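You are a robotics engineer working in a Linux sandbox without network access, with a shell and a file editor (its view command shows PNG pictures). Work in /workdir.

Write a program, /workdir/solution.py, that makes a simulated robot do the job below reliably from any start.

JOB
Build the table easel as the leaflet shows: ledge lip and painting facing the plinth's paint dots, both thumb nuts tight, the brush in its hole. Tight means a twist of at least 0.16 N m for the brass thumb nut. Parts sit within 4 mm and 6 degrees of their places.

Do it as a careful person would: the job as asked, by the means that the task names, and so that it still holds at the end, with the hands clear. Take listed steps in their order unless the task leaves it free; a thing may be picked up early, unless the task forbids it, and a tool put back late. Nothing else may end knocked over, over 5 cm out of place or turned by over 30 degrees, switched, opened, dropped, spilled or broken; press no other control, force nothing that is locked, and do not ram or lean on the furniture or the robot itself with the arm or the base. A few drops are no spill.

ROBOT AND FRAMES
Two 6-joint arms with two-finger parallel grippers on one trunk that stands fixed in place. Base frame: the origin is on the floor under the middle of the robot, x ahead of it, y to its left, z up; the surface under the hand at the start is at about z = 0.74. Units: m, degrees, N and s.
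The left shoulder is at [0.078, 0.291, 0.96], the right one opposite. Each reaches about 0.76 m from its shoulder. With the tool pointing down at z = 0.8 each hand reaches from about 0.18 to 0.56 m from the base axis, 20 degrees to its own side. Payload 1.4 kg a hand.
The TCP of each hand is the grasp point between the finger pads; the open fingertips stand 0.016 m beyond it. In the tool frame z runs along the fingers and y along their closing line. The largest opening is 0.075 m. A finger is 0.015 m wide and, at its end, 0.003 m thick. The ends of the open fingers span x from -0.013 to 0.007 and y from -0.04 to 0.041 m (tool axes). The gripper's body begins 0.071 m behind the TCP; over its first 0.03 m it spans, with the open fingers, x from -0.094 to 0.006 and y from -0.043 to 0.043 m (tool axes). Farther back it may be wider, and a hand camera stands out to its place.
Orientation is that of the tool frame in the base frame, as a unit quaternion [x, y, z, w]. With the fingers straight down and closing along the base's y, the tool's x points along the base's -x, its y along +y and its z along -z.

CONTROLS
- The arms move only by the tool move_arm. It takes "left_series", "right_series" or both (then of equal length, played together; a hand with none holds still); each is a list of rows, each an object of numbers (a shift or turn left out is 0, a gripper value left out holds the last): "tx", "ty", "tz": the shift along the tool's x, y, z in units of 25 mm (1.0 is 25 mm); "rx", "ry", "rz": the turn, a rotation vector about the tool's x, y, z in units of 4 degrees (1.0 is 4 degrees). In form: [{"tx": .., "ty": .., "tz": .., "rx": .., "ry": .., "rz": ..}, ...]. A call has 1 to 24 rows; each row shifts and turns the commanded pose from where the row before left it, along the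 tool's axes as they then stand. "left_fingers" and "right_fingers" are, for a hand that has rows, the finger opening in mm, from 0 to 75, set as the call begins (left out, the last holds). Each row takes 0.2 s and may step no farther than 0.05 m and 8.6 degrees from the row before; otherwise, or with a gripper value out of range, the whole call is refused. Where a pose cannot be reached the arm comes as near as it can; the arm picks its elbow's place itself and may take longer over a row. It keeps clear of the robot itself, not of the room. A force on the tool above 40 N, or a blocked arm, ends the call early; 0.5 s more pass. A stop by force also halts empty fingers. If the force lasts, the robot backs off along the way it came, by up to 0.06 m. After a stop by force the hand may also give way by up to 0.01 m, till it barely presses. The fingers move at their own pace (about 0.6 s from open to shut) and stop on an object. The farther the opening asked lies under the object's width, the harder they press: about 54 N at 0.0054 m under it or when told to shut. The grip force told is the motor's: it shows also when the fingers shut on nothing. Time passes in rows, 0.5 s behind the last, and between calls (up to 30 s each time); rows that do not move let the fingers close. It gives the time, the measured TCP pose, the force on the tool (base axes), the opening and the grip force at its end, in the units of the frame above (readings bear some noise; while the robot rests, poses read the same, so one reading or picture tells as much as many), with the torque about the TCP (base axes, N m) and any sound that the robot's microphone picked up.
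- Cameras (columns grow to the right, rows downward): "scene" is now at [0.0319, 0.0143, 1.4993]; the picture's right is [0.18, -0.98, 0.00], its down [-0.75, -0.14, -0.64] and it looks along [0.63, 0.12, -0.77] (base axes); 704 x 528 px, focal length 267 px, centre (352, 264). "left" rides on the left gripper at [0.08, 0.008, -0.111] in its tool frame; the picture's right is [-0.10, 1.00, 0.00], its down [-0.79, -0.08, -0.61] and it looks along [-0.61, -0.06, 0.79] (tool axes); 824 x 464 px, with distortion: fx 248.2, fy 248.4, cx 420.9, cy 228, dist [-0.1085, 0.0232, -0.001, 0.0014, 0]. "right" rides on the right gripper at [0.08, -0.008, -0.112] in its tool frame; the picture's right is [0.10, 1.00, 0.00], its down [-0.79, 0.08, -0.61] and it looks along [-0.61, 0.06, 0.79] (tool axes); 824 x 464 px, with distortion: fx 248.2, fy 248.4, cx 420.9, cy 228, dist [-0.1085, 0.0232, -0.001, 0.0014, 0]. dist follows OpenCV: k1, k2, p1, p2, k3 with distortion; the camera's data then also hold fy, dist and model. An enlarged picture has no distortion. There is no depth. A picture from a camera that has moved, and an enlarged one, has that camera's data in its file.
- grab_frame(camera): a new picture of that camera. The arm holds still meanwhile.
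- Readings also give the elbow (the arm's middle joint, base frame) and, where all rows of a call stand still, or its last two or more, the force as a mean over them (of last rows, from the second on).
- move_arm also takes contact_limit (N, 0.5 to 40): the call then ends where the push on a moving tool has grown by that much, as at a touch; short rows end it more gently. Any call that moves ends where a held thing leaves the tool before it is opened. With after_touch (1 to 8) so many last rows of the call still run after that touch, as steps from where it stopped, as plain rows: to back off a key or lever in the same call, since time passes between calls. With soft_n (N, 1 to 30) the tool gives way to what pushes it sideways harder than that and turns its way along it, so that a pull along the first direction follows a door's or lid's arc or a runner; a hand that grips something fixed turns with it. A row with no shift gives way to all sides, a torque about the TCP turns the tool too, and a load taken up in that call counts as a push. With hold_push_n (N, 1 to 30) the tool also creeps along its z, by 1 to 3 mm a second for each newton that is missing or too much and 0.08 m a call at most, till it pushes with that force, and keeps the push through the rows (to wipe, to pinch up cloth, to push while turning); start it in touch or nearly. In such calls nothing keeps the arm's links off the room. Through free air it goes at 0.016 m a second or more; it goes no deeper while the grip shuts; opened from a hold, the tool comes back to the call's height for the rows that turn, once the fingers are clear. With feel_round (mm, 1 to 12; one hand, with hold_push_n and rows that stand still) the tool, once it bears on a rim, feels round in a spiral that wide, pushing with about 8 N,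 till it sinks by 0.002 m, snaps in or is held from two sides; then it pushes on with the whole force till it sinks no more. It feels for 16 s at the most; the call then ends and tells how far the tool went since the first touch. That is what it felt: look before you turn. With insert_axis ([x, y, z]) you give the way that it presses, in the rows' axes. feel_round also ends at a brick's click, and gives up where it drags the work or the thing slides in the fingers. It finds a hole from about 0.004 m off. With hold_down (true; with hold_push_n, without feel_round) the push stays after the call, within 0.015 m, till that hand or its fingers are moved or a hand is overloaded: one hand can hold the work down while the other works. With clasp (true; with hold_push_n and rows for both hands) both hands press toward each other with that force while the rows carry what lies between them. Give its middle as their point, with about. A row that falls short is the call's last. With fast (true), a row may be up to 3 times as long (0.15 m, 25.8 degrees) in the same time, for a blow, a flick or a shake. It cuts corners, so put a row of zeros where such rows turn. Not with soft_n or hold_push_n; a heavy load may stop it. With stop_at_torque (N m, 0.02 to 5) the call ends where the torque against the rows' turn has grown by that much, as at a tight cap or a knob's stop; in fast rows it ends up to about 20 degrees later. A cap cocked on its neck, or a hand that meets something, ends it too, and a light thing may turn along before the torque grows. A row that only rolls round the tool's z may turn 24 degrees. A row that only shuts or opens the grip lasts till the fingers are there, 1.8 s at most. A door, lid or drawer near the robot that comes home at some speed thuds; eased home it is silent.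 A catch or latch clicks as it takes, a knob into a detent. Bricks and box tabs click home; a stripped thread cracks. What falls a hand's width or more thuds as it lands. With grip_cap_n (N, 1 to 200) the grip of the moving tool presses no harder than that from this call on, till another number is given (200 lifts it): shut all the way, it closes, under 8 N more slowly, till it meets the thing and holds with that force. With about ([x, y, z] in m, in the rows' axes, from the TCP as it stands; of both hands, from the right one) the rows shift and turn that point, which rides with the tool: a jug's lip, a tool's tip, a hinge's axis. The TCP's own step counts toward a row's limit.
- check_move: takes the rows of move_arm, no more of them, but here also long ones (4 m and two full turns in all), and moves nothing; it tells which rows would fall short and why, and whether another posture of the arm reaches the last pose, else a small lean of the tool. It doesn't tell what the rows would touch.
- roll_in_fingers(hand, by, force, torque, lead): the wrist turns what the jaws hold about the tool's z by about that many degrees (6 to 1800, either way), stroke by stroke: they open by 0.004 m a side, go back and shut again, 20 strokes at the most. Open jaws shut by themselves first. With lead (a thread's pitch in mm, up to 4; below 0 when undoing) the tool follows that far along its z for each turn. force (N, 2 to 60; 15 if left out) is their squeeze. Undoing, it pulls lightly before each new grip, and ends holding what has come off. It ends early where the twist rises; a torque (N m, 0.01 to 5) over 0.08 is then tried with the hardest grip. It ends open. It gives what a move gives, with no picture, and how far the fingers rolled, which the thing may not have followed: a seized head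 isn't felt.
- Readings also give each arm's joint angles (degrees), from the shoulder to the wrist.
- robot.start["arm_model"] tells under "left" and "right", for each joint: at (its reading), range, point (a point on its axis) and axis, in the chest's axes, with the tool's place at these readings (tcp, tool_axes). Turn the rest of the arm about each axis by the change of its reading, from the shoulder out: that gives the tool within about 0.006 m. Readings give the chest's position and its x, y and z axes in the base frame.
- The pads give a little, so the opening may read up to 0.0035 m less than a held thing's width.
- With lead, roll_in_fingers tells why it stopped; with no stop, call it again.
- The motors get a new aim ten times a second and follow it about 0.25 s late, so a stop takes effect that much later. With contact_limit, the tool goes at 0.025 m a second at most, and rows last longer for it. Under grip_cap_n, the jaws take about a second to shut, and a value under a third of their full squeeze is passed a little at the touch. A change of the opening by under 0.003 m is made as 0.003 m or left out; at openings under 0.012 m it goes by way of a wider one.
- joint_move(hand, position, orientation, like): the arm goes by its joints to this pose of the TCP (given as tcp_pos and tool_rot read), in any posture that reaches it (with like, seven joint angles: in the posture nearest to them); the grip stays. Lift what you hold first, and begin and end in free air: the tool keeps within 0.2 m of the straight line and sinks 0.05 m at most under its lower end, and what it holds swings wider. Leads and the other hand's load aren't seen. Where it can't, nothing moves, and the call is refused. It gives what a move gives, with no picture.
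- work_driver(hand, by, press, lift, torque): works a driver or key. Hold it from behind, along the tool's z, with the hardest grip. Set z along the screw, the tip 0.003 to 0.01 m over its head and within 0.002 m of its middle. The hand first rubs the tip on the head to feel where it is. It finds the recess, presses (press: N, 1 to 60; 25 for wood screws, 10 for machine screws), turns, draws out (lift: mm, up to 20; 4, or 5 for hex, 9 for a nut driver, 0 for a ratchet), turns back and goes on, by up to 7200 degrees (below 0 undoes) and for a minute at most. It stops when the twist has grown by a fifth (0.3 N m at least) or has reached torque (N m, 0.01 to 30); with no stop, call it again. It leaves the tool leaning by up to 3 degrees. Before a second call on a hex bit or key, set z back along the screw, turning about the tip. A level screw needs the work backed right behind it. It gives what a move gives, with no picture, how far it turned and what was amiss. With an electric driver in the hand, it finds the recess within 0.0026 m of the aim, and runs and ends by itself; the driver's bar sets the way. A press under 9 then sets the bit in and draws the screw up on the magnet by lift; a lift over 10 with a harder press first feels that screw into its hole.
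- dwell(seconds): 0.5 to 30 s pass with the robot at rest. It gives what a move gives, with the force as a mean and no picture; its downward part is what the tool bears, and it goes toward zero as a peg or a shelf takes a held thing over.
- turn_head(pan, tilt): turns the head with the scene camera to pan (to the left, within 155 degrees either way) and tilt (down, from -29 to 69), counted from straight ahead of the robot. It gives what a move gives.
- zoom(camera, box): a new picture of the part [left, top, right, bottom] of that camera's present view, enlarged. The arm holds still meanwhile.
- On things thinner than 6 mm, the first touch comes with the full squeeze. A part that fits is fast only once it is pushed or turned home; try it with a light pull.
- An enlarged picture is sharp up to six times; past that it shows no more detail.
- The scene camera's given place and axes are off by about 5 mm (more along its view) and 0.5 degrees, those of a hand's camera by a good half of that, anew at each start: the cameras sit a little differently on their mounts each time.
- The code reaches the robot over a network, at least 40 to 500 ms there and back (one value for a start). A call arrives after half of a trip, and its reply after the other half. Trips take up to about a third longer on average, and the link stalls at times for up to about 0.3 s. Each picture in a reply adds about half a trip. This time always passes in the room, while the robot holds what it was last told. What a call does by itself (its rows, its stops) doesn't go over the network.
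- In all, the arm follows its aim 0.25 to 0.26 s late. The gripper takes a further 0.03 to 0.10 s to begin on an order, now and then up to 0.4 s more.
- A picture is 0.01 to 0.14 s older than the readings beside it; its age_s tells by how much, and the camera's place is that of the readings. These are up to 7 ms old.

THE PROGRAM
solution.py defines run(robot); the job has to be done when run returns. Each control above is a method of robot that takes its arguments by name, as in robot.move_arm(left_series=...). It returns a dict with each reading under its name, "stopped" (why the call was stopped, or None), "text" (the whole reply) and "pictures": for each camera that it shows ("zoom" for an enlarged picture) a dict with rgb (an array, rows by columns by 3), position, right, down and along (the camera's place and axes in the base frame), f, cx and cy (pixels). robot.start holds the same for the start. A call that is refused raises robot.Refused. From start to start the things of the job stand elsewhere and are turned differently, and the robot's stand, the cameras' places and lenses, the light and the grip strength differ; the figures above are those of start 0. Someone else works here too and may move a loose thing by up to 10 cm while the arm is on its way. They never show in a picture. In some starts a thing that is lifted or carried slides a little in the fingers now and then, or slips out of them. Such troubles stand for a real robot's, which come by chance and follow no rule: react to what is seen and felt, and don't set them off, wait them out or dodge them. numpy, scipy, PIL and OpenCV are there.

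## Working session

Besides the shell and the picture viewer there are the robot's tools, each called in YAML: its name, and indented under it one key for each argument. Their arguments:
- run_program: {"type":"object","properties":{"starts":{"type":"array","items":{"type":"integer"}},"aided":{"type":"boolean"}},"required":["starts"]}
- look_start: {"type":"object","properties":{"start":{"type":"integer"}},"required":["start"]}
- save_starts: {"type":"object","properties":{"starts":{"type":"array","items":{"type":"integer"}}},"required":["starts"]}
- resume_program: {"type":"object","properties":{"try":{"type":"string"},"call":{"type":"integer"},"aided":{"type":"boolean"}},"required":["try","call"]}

Start 0 reads:
time_s: 0.0
left_tcp_pos: [0.2909, 0.1666, 0.9902]
left_tool_rot: [0.001, 1.0, 0.001, 0.004]
left_ft_force: [0.6, -0.3, -0.2]
left_moment: [-0.02, 0.01, -0.01]
left_width: 0.0749
left_grip_force: 0.1
left_joint angles: [26.1, 6.9, 0.0, 94.9, 77.8, 90.3, 26.0]
left_elbow: [0.106, 0.2771, 1.2219]
right_tcp_pos: [0.2755, -0.4435, 0.9631]
right_tool_rot: [0.002, 1.0, -0.006, 0.0]
right_ft_force: [0.3, 0.6, 0.1]
right_moment: [-0.03, -0.02, -0.01]
right_width: 0.0749
right_grip_force: 0.1
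right_joint angles: [-28.7, 5.2, 0.0, 103.1, 71.4, 90.6, -28.4]
right_elbow: [0.0981, -0.321, 1.2229]
chest position: [0.0, -0.0001, 0.9601]
chest axes: [[1.0, 0.0, 0.0], [0.0, 1.0, 0.0], [0.0, 0.0, 1.0]]
head pan, tilt: [10.4, 50.1]
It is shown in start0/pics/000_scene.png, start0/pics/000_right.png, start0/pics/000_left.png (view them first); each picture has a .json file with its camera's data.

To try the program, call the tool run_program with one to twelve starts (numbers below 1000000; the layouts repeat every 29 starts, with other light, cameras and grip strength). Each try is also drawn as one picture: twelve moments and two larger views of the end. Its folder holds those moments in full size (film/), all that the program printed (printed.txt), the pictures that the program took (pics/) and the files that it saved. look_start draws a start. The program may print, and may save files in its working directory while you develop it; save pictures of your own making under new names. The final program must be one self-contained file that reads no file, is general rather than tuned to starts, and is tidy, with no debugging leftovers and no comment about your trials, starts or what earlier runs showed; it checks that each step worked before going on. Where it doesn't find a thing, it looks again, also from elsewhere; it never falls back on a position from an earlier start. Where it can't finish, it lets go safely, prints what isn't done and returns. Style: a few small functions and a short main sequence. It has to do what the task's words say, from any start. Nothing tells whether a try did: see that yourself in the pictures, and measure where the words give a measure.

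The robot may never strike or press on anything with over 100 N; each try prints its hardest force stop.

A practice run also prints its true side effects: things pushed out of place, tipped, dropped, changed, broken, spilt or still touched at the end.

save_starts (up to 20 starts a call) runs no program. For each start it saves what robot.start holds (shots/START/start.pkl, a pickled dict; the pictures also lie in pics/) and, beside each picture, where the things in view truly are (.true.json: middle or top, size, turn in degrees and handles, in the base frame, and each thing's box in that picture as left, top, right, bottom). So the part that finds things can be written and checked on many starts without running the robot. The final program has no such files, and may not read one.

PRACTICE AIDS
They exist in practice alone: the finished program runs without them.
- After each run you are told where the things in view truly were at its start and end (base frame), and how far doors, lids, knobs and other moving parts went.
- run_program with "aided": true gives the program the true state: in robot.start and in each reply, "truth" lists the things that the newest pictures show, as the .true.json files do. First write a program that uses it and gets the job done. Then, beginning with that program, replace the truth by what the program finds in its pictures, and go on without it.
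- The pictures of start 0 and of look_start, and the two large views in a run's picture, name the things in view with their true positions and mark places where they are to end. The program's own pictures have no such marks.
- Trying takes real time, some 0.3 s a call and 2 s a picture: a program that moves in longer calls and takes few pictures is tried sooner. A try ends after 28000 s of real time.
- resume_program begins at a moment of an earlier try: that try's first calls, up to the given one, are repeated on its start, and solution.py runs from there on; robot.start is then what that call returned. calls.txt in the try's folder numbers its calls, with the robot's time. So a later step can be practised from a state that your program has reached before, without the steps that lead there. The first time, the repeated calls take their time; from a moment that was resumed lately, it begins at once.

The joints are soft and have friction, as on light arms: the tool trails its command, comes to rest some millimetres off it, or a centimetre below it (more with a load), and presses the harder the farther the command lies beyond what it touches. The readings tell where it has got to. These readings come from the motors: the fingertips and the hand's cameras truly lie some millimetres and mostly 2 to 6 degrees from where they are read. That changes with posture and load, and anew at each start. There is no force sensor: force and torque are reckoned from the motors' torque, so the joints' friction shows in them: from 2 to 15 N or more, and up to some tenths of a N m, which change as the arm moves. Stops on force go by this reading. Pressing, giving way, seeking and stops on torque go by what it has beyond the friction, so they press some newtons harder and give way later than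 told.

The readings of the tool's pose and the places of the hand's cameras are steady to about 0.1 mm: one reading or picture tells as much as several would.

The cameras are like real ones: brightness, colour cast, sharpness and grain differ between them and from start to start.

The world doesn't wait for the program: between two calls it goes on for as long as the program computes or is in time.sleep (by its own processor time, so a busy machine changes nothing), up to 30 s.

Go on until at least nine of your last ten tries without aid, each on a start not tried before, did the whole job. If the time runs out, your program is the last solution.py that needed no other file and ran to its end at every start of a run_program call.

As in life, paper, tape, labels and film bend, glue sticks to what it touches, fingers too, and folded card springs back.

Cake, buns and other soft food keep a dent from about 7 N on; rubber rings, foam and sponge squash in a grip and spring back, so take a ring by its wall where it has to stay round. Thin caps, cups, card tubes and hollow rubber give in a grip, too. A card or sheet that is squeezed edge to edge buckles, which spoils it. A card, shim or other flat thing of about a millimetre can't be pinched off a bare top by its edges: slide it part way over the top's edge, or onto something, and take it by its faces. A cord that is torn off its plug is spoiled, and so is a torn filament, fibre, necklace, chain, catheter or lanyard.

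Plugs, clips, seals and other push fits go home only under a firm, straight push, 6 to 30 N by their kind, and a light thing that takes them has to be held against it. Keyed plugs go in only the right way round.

```bash
cd /workdir; ls -laR . | head -50; cat start0/pics/*.json; nproc; free -g; python3 -c "import cv2, scipy, numpy; print(cv2.__version__, scipy.__version__, numpy.__version__)"; pip list 2>/dev/null
```

```text
.:
total 16
drwxr-xr-x  4 agent agent 4096 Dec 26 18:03 .
drwxr-xr-x 22 root  root  4096 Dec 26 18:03 ..
drwxr-xr-x  2 agent agent 4096 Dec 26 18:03 pics
drwxr-xr-x  3 agent agent 4096 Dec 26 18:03 start0

./pics:
total 8
drwxr-xr-x 2 agent agent 4096 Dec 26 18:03 .
drwxr-xr-x 4 agent agent 4096 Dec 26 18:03 ..

./start0:
total 12
drwxr-xr-x 3 agent agent 4096 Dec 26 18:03 .
drwxr-xr-x 4 agent agent 4096 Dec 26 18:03 ..
drwxr-xr-x 2 agent agent 4096 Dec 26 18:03 pics

./start0/pics:
total 1460
drwxr-xr-x 2 agent agent   4096 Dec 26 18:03 .
drwxr-xr-x 3 agent agent   4096 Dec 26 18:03 ..
-rw-r--r-- 1 agent agent    274 Jan  1  1970 000_left.json
-rw-r--r-- 1 agent agent 482428 Jan  1  1970 000_left.png
-rw-r--r-- 1 agent agent    277 Jan  1  1970 000_right.json
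-rw-r--r-- 1 agent agent 498691 Jan  1  1970 000_right.png
-rw-r--r-- 1 agent agent    197 Jan  1  1970 000_scene.json
-rw-r--r-- 1 agent agent 489848 Jan  1  1970 000_scene.png
{"position": [0.2102, 0.1737, 1.1012], "right": [0.0979, 0.9952, 0.002], "down": [0.7821, -0.0782, 0.6183], "along": [0.6155, -0.059, -0.7859], "f": 248.2, "cx": 420.9, "cy": 228.0, "fy": 248.4, "dist": [-0.1085, 0.0232, -0.001, 0.0014, 0], "model": "radial", "age_s": 0.04}{"position": [0.1952, -0.4502, 1.0741], "right": [-0.0935, 0.9956, -0.0113], "down": [0.7881, 0.081, 0.6102], "along": [0.6084, 0.0482, -0.7922], "f": 248.2, "cx": 420.9, "cy": 228.0, "fy": 248.4, "dist": [-0.1085, 0.0232, -0.001, 0.0014, 0], "model": "radial", "age_s": 0.025}{"position": [0.0319, 0.0143, 1.4993], "right": [0.1802, -0.9836, 0.0], "down": [-0.7545, -0.1382, -0.6416], "along": [0.6311, 0.1156, -0.767], "f": 266.7, "cx": 352.0, "cy": 264.0, "age_s": 0.043}2
               total        used        free      shared  buff/cache   available
Mem:               3           0           3           0           0           3
Swap:              0           0           0
4.12.0 1.16.1 2.3.5
```

View /workdir/start0/pics/000_scene.png

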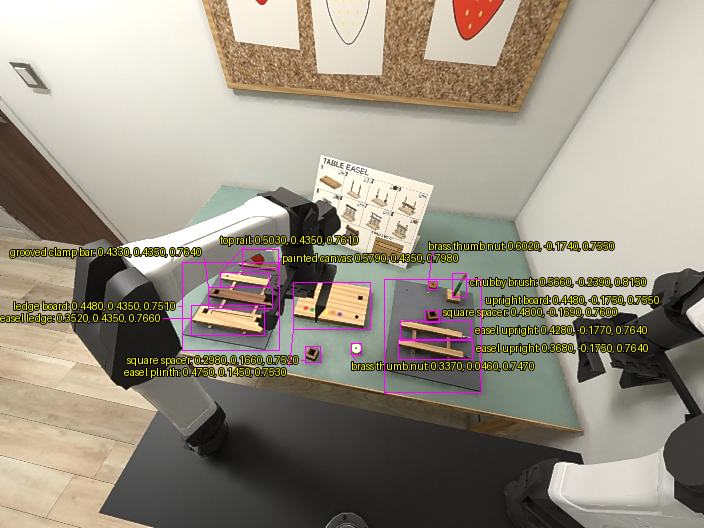

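View /workdir/start0/pics/000_left.png

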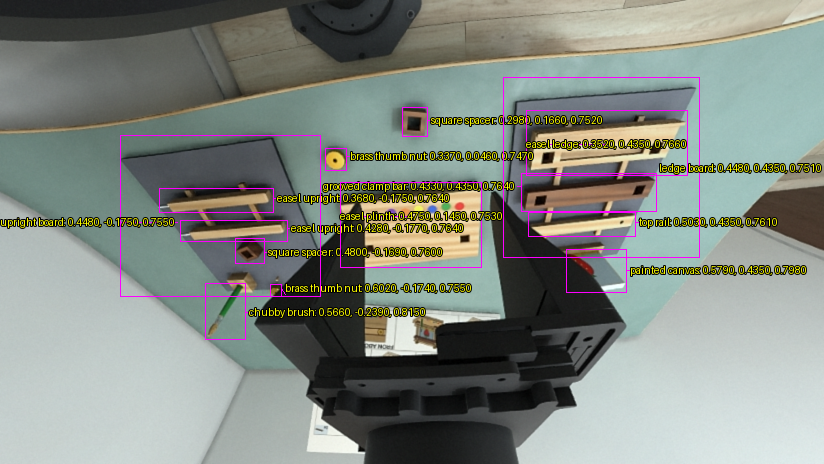

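View /workdir/start0/pics/000_right.png

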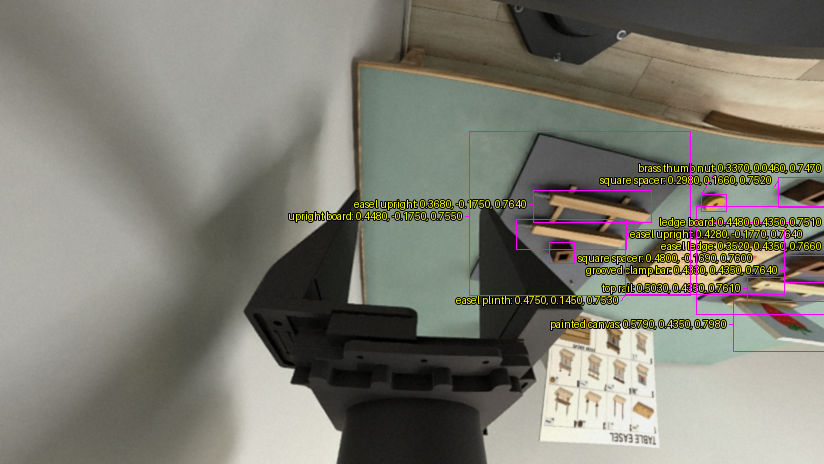

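```bash
cd /workdir; cat > solution.py <<'E'
import pickle
def run(robot):
    s=robot.start
    for k,v in s.items():
        if k!='pictures': print(k, v)
    r=robot.joint_move(hand='left',position=[0.2,0.55,1.05],orientation=[0,1,0,0])
    print(r)
    r=robot.grab_frame(camera='scene')
    for box in ([305,145,445,280],[312,150,382,205],[370,160,440,215],[305,190,375,245],[360,205,430,270],[285,265,385,340],[380,270,490,395],[180,240,290,350],[290,330,380,375]):
        r=robot.zoom(camera='scene',box=box)
        print(r['text'])
E
```

```text
(no output)
```

run_program:
  starts: [0]
  aided: true

```text
start 0: the program crashed; ended at 0 s after 1 calls; force stops 0; side effects: none; picture: runs/001_start0/film.png
truly, at the start (base frame, m): easel upright middle [0.368, -0.175, 0.764], turned -134.0 degrees; square spacer middle [0.298, 0.166, 0.752], turned 79.0 degrees; easel upright middle [0.428, -0.177, 0.764], turned -134.0 degrees; square spacer middle [0.48, -0.169, 0.76], turned -75.0 degrees; easel ledge middle [0.352, 0.435, 0.766], turned -90.0 degrees; painted canvas middle [0.579, 0.435, 0.798], turned -90.0 degrees; grooved clamp bar middle [0.433, 0.435, 0.764], turned -90.0 degrees; top rail middle [0.503, 0.435, 0.761], turned -90.0 degrees; chubby brush middle [0.566, -0.239, 0.815], turned -92.0 degrees; brass thumb nut middle [0.337, 0.046, 0.747], turned -134.0 degrees; brass thumb nut middle [0.602, -0.174, 0.755], turned -7.0 degrees; easel plinth middle [0.475, 0.145, 0.753], turned -90.0 degrees; upright board middle [0.448, -0.175, 0.755], turned -92.0 degrees; ledge board middle [0.448, 0.435, 0.751], turned -90.0 degrees
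truly, at the end (base frame, m): easel upright middle [0.368, -0.175, 0.764], turned -134.0 degrees; square spacer middle [0.298, 0.166, 0.752], turned 79.0 degrees; easel upright middle [0.428, -0.177, 0.764], turned -134.0 degrees; square spacer middle [0.48, -0.169, 0.76], turned -75.0 degrees; easel ledge middle [0.352, 0.435, 0.766], turned -90.0 degrees; painted canvas middle [0.579, 0.435, 0.798], turned -90.0 degrees; grooved clamp bar middle [0.433, 0.435, 0.764], turned -90.0 degrees; top rail middle [0.503, 0.435, 0.761], turned -90.0 degrees; chubby brush middle [0.566, -0.239, 0.815], turned -92.0 degrees; brass thumb nut middle [0.337, 0.046, 0.747], turned -134.0 degrees; brass thumb nut middle [0.602, -0.174, 0.755], turned -7.0 degrees; easel plinth middle [0.475, 0.145, 0.753], turned -90.0 degrees; upright board middle [0.448, -0.175, 0.755], turned -92.0 degrees; ledge board middle [0.448, 0.435, 0.751], turned -90.0 degrees
op_z': [0.748, 0.763]}, {'name': 'easel plinth', 'centre': [0.475, 0.145, 0.753], 'size': [0.22, 0.14, 0.026], 'yaw': -90.0, 'tilt': 0, 'foot_top_z': [0.74, 0.766]}, {'name': 'upright board', 'centre': [0.448, -0.175, 0.755], 'size': [0.26, 0.32, 0.03], 'yaw': -92.0, 'tilt': 0, 'foot_top_z': [0.74, 0.77]}, {'name': 'ledge board', 'centre': [0.448, 0.435, 0.751], 'size': [0.26, 0.32, 0.022], 'yaw': -90.0, 'tilt': 0, 'foot_top_z': [0.74, 0.762]}]
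arm_model {'left': {'at': [26.06, 6.91, 0.0, 94.86, 77.77, 90.28, 25.97], 'range': [[-148.0, 173.0], [-88.0, 118.0], [0.0, 0.0], [2.0, 175.0], [-88.0, 88.0], [2.0, 178.0], [-118.0, 118.0]], 'point': [[0.06, 0.3, -0.0409], [0.078, 0.2912, 0.0], [0.078, 0.2912, 0.0], [0.1065, 0.2772, 0.2621], [0.3329, 0.1665, 0.2708], [0.369, 0.1489, 0.1972], [0.3338, 0.1663, 0.1615]], 'axis': [[0.0, 0.0, -1.0], [0.4394, 0.8983, 0.0], [0.0, 0.0, 0.0], [0.4394, 0.8983, 0.0], [0.4394, 0.8983, 0.0], [0.8983, -0.4394, 0.0079], [-0.0093, -0.001, 1.0]], 'slides': [False, False, False, False, False, False, False], 'tcp': [0.291, 0.1665, 0.0301], 'tool_axes': [[-1.0, 0.0016, -0.0093], [0.0016, 1.0, 0.001], [0.0093, 0.001, -1.0]]}, 'right': {'at': [-28.67, 5.17, 0.0, 103.07, 71.43, 90.59, -28.38], 'range': [[-148.0, 173.0], [-88.0, 118.0], [0.0, 0.0], [2.0, 175.0], [-88.0, 88.0], [2.0, 178.0], [-118.0, 118.0]], 'point': [[0.06, -0.3, -0.0409], [0.0776, -0.3096, 0.0], [0.0776, -0.3096, 0.0], [0.0984, -0.321, 0.2629], [0.3191, -0.4416, 0.2432], [0.3541, -0.4608, 0.1694], [0.3194, -0.4423, 0.1339]], 'axis': [[0.0, 0.0, 1.0], [0.4798, 0.8774, 0.0], [0.0, 0.0, 0.0], [0.4798, 0.8774, 0.0], [0.4798, 0.8774, 0.0], [-0.8774, 0.4798, -0.0057], [0.0, -0.0118, -0.9999]], 'slides': [False, False, False, False, False, False, False], 'tcp': [0.2754, -0.4436, 0.0029], 'tool_axes': [[-1.0, 0.0051, -0.0001], [0.0051, 0.9999, -0.0118], [0.0, -0.0118, -0.9999]]}}
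Traceback (most recent call last):
  File "solution.py", line 6, in run
    r=robot.joint_move(hand='left',position=[0.2,0.55,1.05],orientation=[0,1,0,0])
Refused: it found no way there; nothing moved
```

save_starts:
  starts: [0,1,2,3,4,5,6,7,8,9,10,11,12,13,14,15,16,17,18,19]

```text
shots/0: start.pkl, pics/000_scene.true.json, pics/000_right.true.json, pics/000_left.true.json
shots/1: start.pkl, pics/000_scene.true.json, pics/000_right.true.json, pics/000_left.true.json
shots/2: start.pkl, pics/000_scene.true.json, pics/000_right.true.json, pics/000_left.true.json
shots/3: start.pkl, pics/000_scene.true.json, pics/000_right.true.json, pics/000_left.true.json
shots/4: start.pkl, pics/000_scene.true.json, pics/000_right.true.json, pics/000_left.true.json
shots/5: start.pkl, pics/000_scene.true.json, pics/000_right.true.json, pics/000_left.true.json
shots/6: start.pkl, pics/000_scene.true.json, pics/000_right.true.json, pics/000_left.true.json
shots/7: start.pkl, pics/000_scene.true.json, pics/000_right.true.json, pics/000_left.true.json
shots/8: start.pkl, pics/000_scene.true.json, pics/000_right.true.json, pics/000_left.true.json
shots/9: start.pkl, pics/000_scene.true.json, pics/000_right.true.json, pics/000_left.true.json
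shots/10: start.pkl, pics/000_scene.true.json, pics/000_right.true.json, pics/000_left.true.json
shots/11: start.pkl, pics/000_scene.true.json, pics/000_right.true.json, pics/000_left.true.json
shots/12: start.pkl, pics/000_scene.true.json, pics/000_right.true.json, pics/000_left.true.json
shots/13: start.pkl, pics/000_scene.true.json, pics/000_right.true.json, pics/000_left.true.json
shots/14: start.pkl, pics/000_scene.true.json, pics/000_right.true.json, pics/000_left.true.json
shots/15: start.pkl, pics/000_scene.true.json, pics/000_right.true.json, pics/000_left.true.json
shots/16: start.pkl, pics/000_scene.true.json, pics/000_right.true.json, pics/000_left.true.json
shots/17: start.pkl, pics/000_scene.true.json, pics/000_right.true.json, pics/000_left.true.json
shots/18: start.pkl, pics/000_scene.true.json, pics/000_right.true.json, pics/000_left.true.json
shots/19: start.pkl, pics/000_scene.true.json, pics/000_right.true.json, pics/000_left.true.json
```

```bash
cd /workdir; cat runs/001_start0/printed.txt | cut -c1-3500; ls -R runs/001_start0; cat shots/0/pics/000_scene.true.json; ls shots/0/pics
```

```text
stopped None
text time_s: 0.0
left_tcp_pos: [0.2909, 0.1666, 0.9902]
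left_tool_rot: [0.001, 1.0, 0.001, 0.004]
left_ft_force: [0.6, -0.3, -0.2]
left_moment: [-0.02, 0.01, -0.01]
left_width: 0.0749
left_grip_force: 0.1
left_joint angles: [26.1, 6.9, 0.0, 94.9, 77.8, 90.3, 26.0]
left_elbow: [0.106, 0.2771, 1.2219]
right_tcp_pos: [0.2755, -0.4435, 0.9631]
right_tool_rot: [0.002, 1.0, -0.006, 0.0]
right_ft_force: [0.3, 0.6, 0.1]
right_moment: [-0.03, -0.02, -0.01]
right_width: 0.0749
right_grip_force: 0.1
right_joint angles: [-28.7, 5.2, 0.0, 103.1, 71.4, 90.6, -28.4]
right_elbow: [0.0981, -0.321, 1.2229]
chest position: [0.0, -0.0001, 0.9601]
chest axes: [[1.0, 0.0, 0.0], [0.0, 1.0, 0.0], [0.0, 0.0, 1.0]]
head pan, tilt: [10.4, 50.1]
time_s 0.0
left_tcp_pos [0.2909, 0.1666, 0.9902]
left_tool_rot [0.001, 1.0, 0.001, 0.004]
left_ft_force [0.6, -0.3, -0.2]
left_moment [-0.02, 0.01, -0.01]
left_width 0.0749
left_grip_force 0.1
left_joint angles [26.1, 6.9, 0.0, 94.9, 77.8, 90.3, 26.0]
left_elbow [0.106, 0.2771, 1.2219]
right_tcp_pos [0.2755, -0.4435, 0.9631]
right_tool_rot [0.002, 1.0, -0.006, 0.0]
right_ft_force [0.3, 0.6, 0.1]
right_moment [-0.03, -0.02, -0.01]
right_width 0.0749
right_grip_force 0.1
right_joint angles [-28.7, 5.2, 0.0, 103.1, 71.4, 90.6, -28.4]
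right_elbow [0.0981, -0.321, 1.2229]
chest position [0.0, -0.0001, 0.9601]
chest axes [[1.0, 0.0, 0.0], [0.0, 1.0, 0.0], [0.0, 0.0, 1.0]]
head pan, tilt [10.4, 50.1]
truth [{'name': 'easel upright', 'centre': [0.368, -0.175, 0.764], 'size': [0.016, 0.016, 0.206], 'yaw': -134.0, 'tilt': 90, 'foot_top_z': [0.756, 0.772]}, {'name': 'square spacer', 'centre': [0.298, 0.166, 0.752], 'size': [0.03, 0.03, 0.024], 'yaw': 79.0, 'tilt': 0, 'foot_top_z': [0.74, 0.764]}, {'name': 'easel upright', 'centre': [0.428, -0.177, 0.764], 'size': [0.016, 0.016, 0.206], 'yaw': -134.0, 'tilt': 90, 'foot_top_z': [0.756, 0.772]}, {'name': 'square spacer', 'centre': [0.48, -0.169, 0.76], 'size': [0.03, 0.03, 0.024], 'yaw': -75.0, 'tilt': 0, 'foot_top_z': [0.748, 0.772]}, {'name': 'easel ledge', 'centre': [0.352, 0.435, 0.766], 'size': [0.216, 0.054, 0.02], 'yaw': -90.0, 'tilt': 0, 'foot_top_z': [0.756, 0.776]}, {'name': 'painted canvas', 'centre': [0.579, 0.435, 0.798], 'size': [0.13, 0.012, 0.1], 'yaw': -90.0, 'tilt': 0, 'foot_top_z': [0.748, 0.848]}, {'name': 'grooved clamp bar', 'centre': [0.433, 0.435, 0.764], 'size': [0.216, 0.032, 0.016], 'yaw': -90.0, 'tilt': 0, 'foot_top_z': [0.756, 0.772]}, {'name': 'top rail', 'centre': [0.503, 0.435, 0.761], 'size': [0.216, 0.024, 0.01], 'yaw': -90.0, 'tilt': 0, 'foot_top_z': [0.756, 0.766]}, {'name': 'chubby brush', 'centre': [0.566, -0.239, 0.815], 'size': [0.012, 0.012, 0.135], 'yaw': -92.0, 'tilt': 0, 'foot_top_z': [0.748, 0.883]}, {'name': 'brass thumb nut', 'centre': [0.337, 0.046, 0.747], 'size': [0.028, 0.028, 0.015], 'yaw': -134.0, 'tilt': 0, 'foot_top_z': [0.74, 0.755]}, {'name': 'brass thumb nut', 'centre': [0.602, -0.174, 0.755], 'size': [0.028, 0.028, 0.015], 'yaw': -7.0, 'tilt': 0, 'foot_top_z': [0.748, 0.763]}, {'name': 'easel plinth', 'centre':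 [0.475, 0.145, 0.753], 'size': [0.22, 0.14, 0.026], 'yaw': -90.0, 'tilt': 0, 'foot_top_z': [0.74, 0.766]}, {'name': 'upright board', 'centre': [0.448, -0.175, 0.755], 'size': [0.26, 0.32, 0.03], 'yaw': -92.0, 'tilt': 0, 'foot_top_z': [0.74, 0.77]}, {'name': 'ledge board', 'centre': [0.448, 0.435, 0.751], 'size': [0.26, 0.32, 0.022], 'yaw': -90.0, 'tilt': 0, 'foot_top_z': [0.74, 0.762]}]
arm_model {'left': {'at': [26.06, 6.91, 0.0, 94.86, 77.77, 90.28, 25.97], 'range': [[-148.0, 173.0], [-88.0, 118.0], [0.0, 0.0], [2.0, 175.0], [-88.0, 88.0], [2.0, 178.0], [-118.0, 118.0]], 'point': [[0.06, 0.3, -0.0409], [0.078, 0.2912, 0.0], [0.078, 0.2912, 0.0], [0.1065, 0.2772, 0.2621], [0.3329, 0.1665, 0.2708], [0.369, 0.1489, 0.1972], [0.3338, 0.1663, 0.1615]], 'axis': [[0.0, 0.0, -1.0], [0.4394, 0.8983, 0.0], [0.0, 0.0, 0.0], [0.4394, 0.8983, 0.0], [0.4394, 0.8983, 0.0], [0.8983, -0.4394, 0.0079], [-0.0093, -0.001, 1.0]], 'slides': [False, False, False, False, False, False, False], 'tcp': [0.291, 0.1665, 0.0301], 'tool_axes': [[-1.0, 0.0016, -0.0093], [0.0016, 1.0, 0.001], [0.0093, 0.001, -1.0]]}, 'right': {'at': [-28.67, 5.17, 0.0, 103.07, 71.43, 90.59, -28.38], 'range': [[-148.0, 173.0], [-88.0, 118.0], [0.0, 0.0], [2.0, 175.0], [-88.0, 88.0], [2.0, 178.0], [-118.0, 118.0]], 'point': [[0.06, -0.3, -0.0409], [0.0776, -0.3096, 0.0], [0.0776, -0.3096, 0.0], [0.0984, -0.321, 0.2629], [0.3191, -0.4416, 0.2432], [0.3541, -0.4608, 0.1694], [0.3194, -0.4423, 0.1339]], 'axis': [[0.0, 0.0, 1.0], [0.4798, 0.8774, 0.0], [0.0, 0.0, 0.0], [0.4798, 0.8774, 0.0], [0.4798, 0.8774, 0.0], [-0.8774, 0.4798, -0.0057], [0.0, -0.0118, -0.9999]], 'slides': [False, False, False, False, False, False, False], 'tcp': [0.2754, -0.4436, 0.0029], 'tool_axes': [[-1.0, 0.0051, -0.0001], [0.0051, 0.9999, -0.0118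], [0.0, -0.0118, -0.9999]]}}
Traceback (most recent call last):
  File "solution.py", line 6, in run
    r=robot.joint_move(hand='left',position=[0.2,0.55,1.05],orientation=[0,1,0,0])
Refused: it found no way there; nothing moved
runs/001_start0:
film
film.png
pics
printed.txt
solution.py

runs/001_start0/film:
00_0s.png
01_0s.png
02_0s.png
03_0s.png
04_0s.png
05_0s.png
06_0s.png
07_0s.png
08_0s.png
09_0s.png
10_0s.png
11_0s.png

runs/001_start0/pics:
000_left.json
000_left.png
000_right.json
000_right.png
000_scene.json
000_scene.png
{"time_s": 0.0, "things": [{"name": "easel upright", "centre": [0.368, -0.175, 0.764], "size": [0.016, 0.016, 0.206], "yaw": -134.0, "tilt": 90, "foot_top_z": [0.756, 0.772], "box": [398, 339, 472, 359]}, {"name": "square spacer", "centre": [0.298, 0.166, 0.752], "size": [0.03, 0.03, 0.024], "yaw": 79.0, "tilt": 0, "foot_top_z": [0.74, 0.764], "box": [305, 346, 320, 362]}, {"name": "easel upright", "centre": [0.428, -0.177, 0.764], "size": [0.016, 0.016, 0.206], "yaw": -134.0, "tilt": 90, "foot_top_z": [0.756, 0.772], "box": [400, 321, 471, 340]}, {"name": "square spacer", "centre": [0.48, -0.169, 0.76], "size": [0.03, 0.03, 0.024], "yaw": -75.0, "tilt": 0, "foot_top_z": [0.748, 0.772], "box": [425, 310, 439, 322]}, {"name": "easel ledge", "centre": [0.352, 0.435, 0.766], "size": [0.216, 0.054, 0.02], "yaw": -90.0, "tilt": 0, "foot_top_z": [0.756, 0.776], "box": [191, 305, 264, 335]}, {"name": "painted canvas", "centre": [0.579, 0.435, 0.798], "size": [0.13, 0.012, 0.1], "yaw": -90.0, "tilt": 0, "foot_top_z": [0.748, 0.848], "box": [242, 249, 278, 268]}, {"name": "grooved clamp bar", "centre": [0.433, 0.435, 0.764], "size": [0.216, 0.032, 0.016], "yaw": -90.0, "tilt": 0, "foot_top_z": [0.756, 0.772], "box": [208, 287, 272, 308]}, {"name":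 "top rail", "centre": [0.503, 0.435, 0.761], "size": [0.216, 0.024, 0.01], "yaw": -90.0, "tilt": 0, "foot_top_z": [0.756, 0.766], "box": [220, 272, 269, 287]}, {"name": "chubby brush", "centre": [0.566, -0.239, 0.815], "size": [0.012, 0.012, 0.135], "yaw": -92.0, "tilt": 0, "foot_top_z": [0.748, 0.883], "box": [452, 273, 466, 297]}, {"name": "brass thumb nut", "centre": [0.337, 0.046, 0.747], "size": [0.028, 0.028, 0.015], "yaw": -134.0, "tilt": 0, "foot_top_z": [0.74, 0.755], "box": [351, 343, 361, 354]}, {"name": "brass thumb nut", "centre": [0.602, -0.174, 0.755], "size": [0.028, 0.028, 0.015], "yaw": -7.0, "tilt": 0, "foot_top_z": [0.748, 0.763], "box": [428, 281, 437, 289]}, {"name": "easel plinth", "centre": [0.475, 0.145, 0.753], "size": [0.22, 0.14, 0.026], "yaw": -90.0, "tilt": 0, "foot_top_z": [0.74, 0.766], "box": [293, 282, 370, 329]}, {"name": "upright board", "centre": [0.448, -0.175, 0.755], "size": [0.26, 0.32, 0.03], "yaw": -92.0, "tilt": 0, "foot_top_z": [0.74, 0.77], "box": [384, 279, 481, 392]}, {"name": "ledge board", "centre": [0.448, 0.435, 0.751], "size": [0.26, 0.32, 0.022], "yaw": -90.0, "tilt": 0, "foot_top_z": [0.74, 0.762], "box": [182, 262, 279, 350]}]}000_left.json
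000_left.png
000_left.true.json
000_right.json
000_right.png
000_right.true.json
000_scene.json
000_scene.png
000_scene.true.json
```

```bash
cd /workdir; cat > solution.py <<'E'
import pickle
def run(robot):
    s=robot.start
    r=robot.move_arm(left_series=[{'tx':0.3,'ty':1.5,'tz':-0.3}]*10)
    print({k:v for k,v in r.items() if k not in('pictures','truth')}, r['pictures'].keys())
    r=robot.grab_frame(camera='scene')
    for box in ([305,145,445,280],[312,150,382,205],[370,160,440,215],[305,190,375,245],[360,205,430,270],[285,265,385,340],[380,270,490,395],[180,240,290,350],[290,330,380,375]):
        r=robot.zoom(camera='scene',box=box)
        print(r['text'])
E
```

```text
(no output)
```

run_program:
  starts: [0]
  aided: true

```text
start 0: the program ran to its end; ended at 4 s after 11 calls; force stops 0; side effects: none; picture: runs/003_start0/film.png
truly, at the start (base frame, m): easel upright middle [0.368, -0.175, 0.764], turned -134.0 degrees; square spacer middle [0.298, 0.166, 0.752], turned 79.0 degrees; easel upright middle [0.428, -0.177, 0.764], turned -134.0 degrees; square spacer middle [0.48, -0.169, 0.76], turned -75.0 degrees; easel ledge middle [0.352, 0.435, 0.766], turned -90.0 degrees; painted canvas middle [0.579, 0.435, 0.798], turned -90.0 degrees; grooved clamp bar middle [0.433, 0.435, 0.764], turned -90.0 degrees; top rail middle [0.503, 0.435, 0.761], turned -90.0 degrees; chubby brush middle [0.566, -0.239, 0.815], turned -92.0 degrees; brass thumb nut middle [0.337, 0.046, 0.747], turned -134.0 degrees; brass thumb nut middle [0.602, -0.174, 0.755], turned -7.0 degrees; easel plinth middle [0.475, 0.145, 0.753], turned -90.0 degrees; upright board middle [0.448, -0.175, 0.755], turned -92.0 degrees; ledge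 board middle [0.448, 0.435, 0.751], turned -90.0 degrees
truly, at the end (base frame, m): easel upright middle [0.368, -0.175, 0.764], turned -134.0 degrees; square spacer middle [0.298, 0.166, 0.752], turned 79.0 degrees; easel upright middle [0.428, -0.177, 0.764], turned -134.0 degrees; square spacer middle [0.48, -0.169, 0.76], turned -75.0 degrees; easel ledge middle [0.352, 0.435, 0.766], turned -90.0 degrees; painted canvas middle [0.579, 0.435, 0.798], turned -90.0 degrees; grooved clamp bar middle [0.433, 0.435, 0.764], turned -90.0 degrees; top rail middle [0.503, 0.435, 0.761], turned -90.0 degrees; chubby brush middle [0.566, -0.239, 0.815], turned -92.0 degrees; brass thumb nut middle [0.337, 0.046, 0.747], turned -134.0 degrees; brass thumb nut middle [0.602, -0.174, 0.755], turned -7.0 degrees; ledge board middle [0.448, 0.435, 0.751], turned -90.0 degrees; upright board middle [0.448, -0.175, 0.755], turned -92.0 degrees; easel plinth middle [0.475, 0.145, 0.753], turned -90.0 degrees
{'stopped': None, 'text': "time_s: 2.0\nleft_tcp_pos: [0.2423, 0.4113, 1.035]\nleft_tool_rot: [0.0, 1.0, 0.006, 0.007]\nleft_ft_force: [-1.5, -1.0, -1.8]\nleft_moment: [0.01, -0.03, 0.0]\nleft_width: 0.0749\nleft_grip_force: 0.1\nleft_joint angles: [-26.0, -4.1, 0.0, 95.9, 87.2, 90.3, -26.1]\nleft_elbow: [0.0611, 0.3009, 1.223]\nleft hand out of reach, approached as far as the arm can: row 7 (row 7: joint 4 at its end (1 is at the shoulder); short by 0.02 m and 0.0 degrees)\nright_tcp_pos: [0.2756, -0.4434, 0.9631]\nright_tool_rot: [0.002, 1.0, -0.006, 0.0]\nright_ft_force: [0.2, 0.4, -1.0]\nright_moment: [0.0, 0.01, 0.0]\nright_width: 0.0749\nright_grip_force: 0.1\nright_joint angles: [-28.6, 5.2, 0.0, 103.1, 71.4, 90.6, -28.4]\nright_elbow: [0.0981, -0.321, 1.2229]\nleft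 joints allow a turn about the tool's z of: [40.0, -100.0]\nchest position: [0.0, -0.0001, 0.9601]\nchest axes: [[1.0, 0.0, 0.0], [0.0, 1.0, 0.0], [0.0, 0.0, 1.0]]\nhead pan, tilt: [10.4, 50.1]", 'time_s': 2.0, 'left_tcp_pos': [0.2423, 0.4113, 1.035], 'left_tool_rot': [0.0, 1.0, 0.006, 0.007], 'left_ft_force': [-1.5, -1.0, -1.8], 'left_moment': [0.01, -0.03, 0.0], 'left_width': 0.0749, 'left_grip_force': 0.1, 'left_joint angles': [-26.0, -4.1, 0.0, 95.9, 87.2, 90.3, -26.1], 'left_elbow': [0.0611, 0.3009, 1.223], 'left hand out of reach, approached as far as the arm can': 'row 7 (row 7: joint 4 at its end (1 is at the shoulder); short by 0.02 m and 0.0 degrees)', 'right_tcp_pos': [0.2756, -0.4434, 0.9631], 'right_tool_rot': [0.002, 1.0, -0.006, 0.0], 'right_ft_force': [0.2, 0.4, -1.0], 'right_moment': [0.0, 0.01, 0.0], 'right_width': 0.0749, 'right_grip_force': 0.1, 'right_joint angles': [-28.6, 5.2, 0.0, 103.1, 71.4, 90.6, -28.4], 'right_elbow': [0.0981, -0.321, 1.2229], "left joints allow a turn about the tool's z of": [40.0, -100.0], 'chest position': [0.0, -0.0001, 0.9601], 'chest axes': [[1.0, 0.0, 0.0], [0.0, 1.0, 0.0], [0.0, 0.0, 1.0]], 'head pan, tilt': [10.4, 50.1]} dict_keys([])
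3.91 times; it has an f, cx and cy of its own
9.60 times; it has an f, cx and cy of its own
9.60 times; it has an f, cx and cy of its own
9.60 times; it has an f, cx and cy of its own
8.12 times; it has an f, cx and cy of its own
7.04 times; it has an f, cx and cy of its own
4.22 times; it has an f, cx and cy of its own
4.80 times; it has an f, cx and cy of its own
7.82 times; it has an f, cx and cy of its own
```

```bash
cd /workdir; ls runs/003_start0/pics runs/003_start0; cat runs/003_start0/calls.txt | cut -c1-200
```

```text
runs/003_start0:
calls.txt
film
film.png
pics
printed.txt
solution.py

runs/003_start0/pics:
000_left.json
000_left.png
000_right.json
000_right.png
000_scene.json
000_scene.png
002_scene.json
002_scene.png
003_zoom.json
003_zoom.png
004_zoom.json
004_zoom.png
005_zoom.json
005_zoom.png
006_zoom.json
006_zoom.png
007_zoom.json
007_zoom.png
008_zoom.json
008_zoom.png
009_zoom.json
009_zoom.png
010_zoom.json
010_zoom.png
011_zoom.json
011_zoom.png
1 2.0 s move_arm
2 2.2 s grab_frame
3 2.4 s zoom
4 2.6 s zoom
5 2.8 s zoom
6 3.0 s zoom
7 3.2 s zoom
8 3.4 s zoom
9 3.6 s zoom
10 3.8 s zoom
11 4.0 s zoom
```

View /workdir/runs/003_start0/film.png

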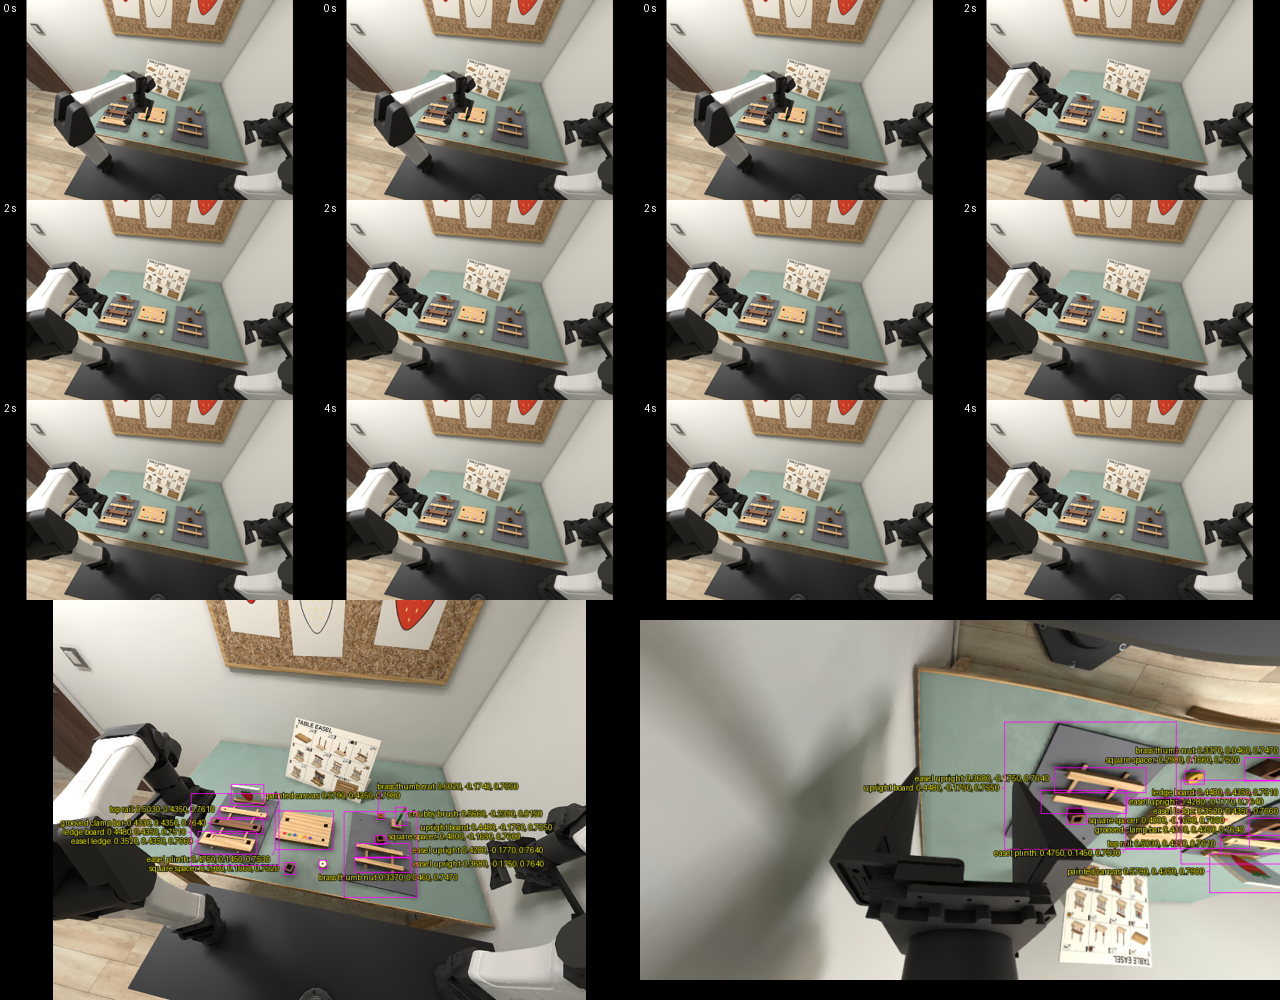

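View /workdir/runs/003_start0/pics/003_zoom.png

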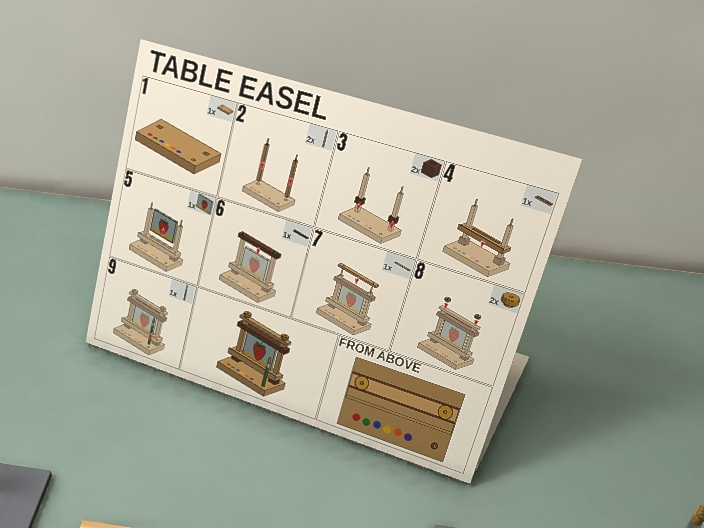

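```bash
cd /workdir/runs/003_start0/pics; python3 -c "
from PIL import Image
ims=[Image.open('%03d_zoom.png'%i) for i in range(4,12)]
print([i.size for i in ims])
for k in (0,1):
    m=Image.new('RGB',(1408,1056))
    for j in range(4): m.paste(ims[k*4+j],((j%2)*704,(j//2)*528))
    m.save('/tmp/m%d.png'%k)
"; cat 004_zoom.json
```

```text
[(704, 528), (704, 528), (704, 528), (704, 528), (704, 528), (704, 528), (704, 528), (704, 528)]
{"position": [0.0319, 0.0143, 1.4993], "right": [0.1802, -0.9836, 0.0], "down": [-0.7545, -0.1382, -0.6416], "along": [0.6311, 0.1156, -0.767], "f": 2560.1, "cx": 400.0, "cy": 1094.4, "age_s": 0.024}
```

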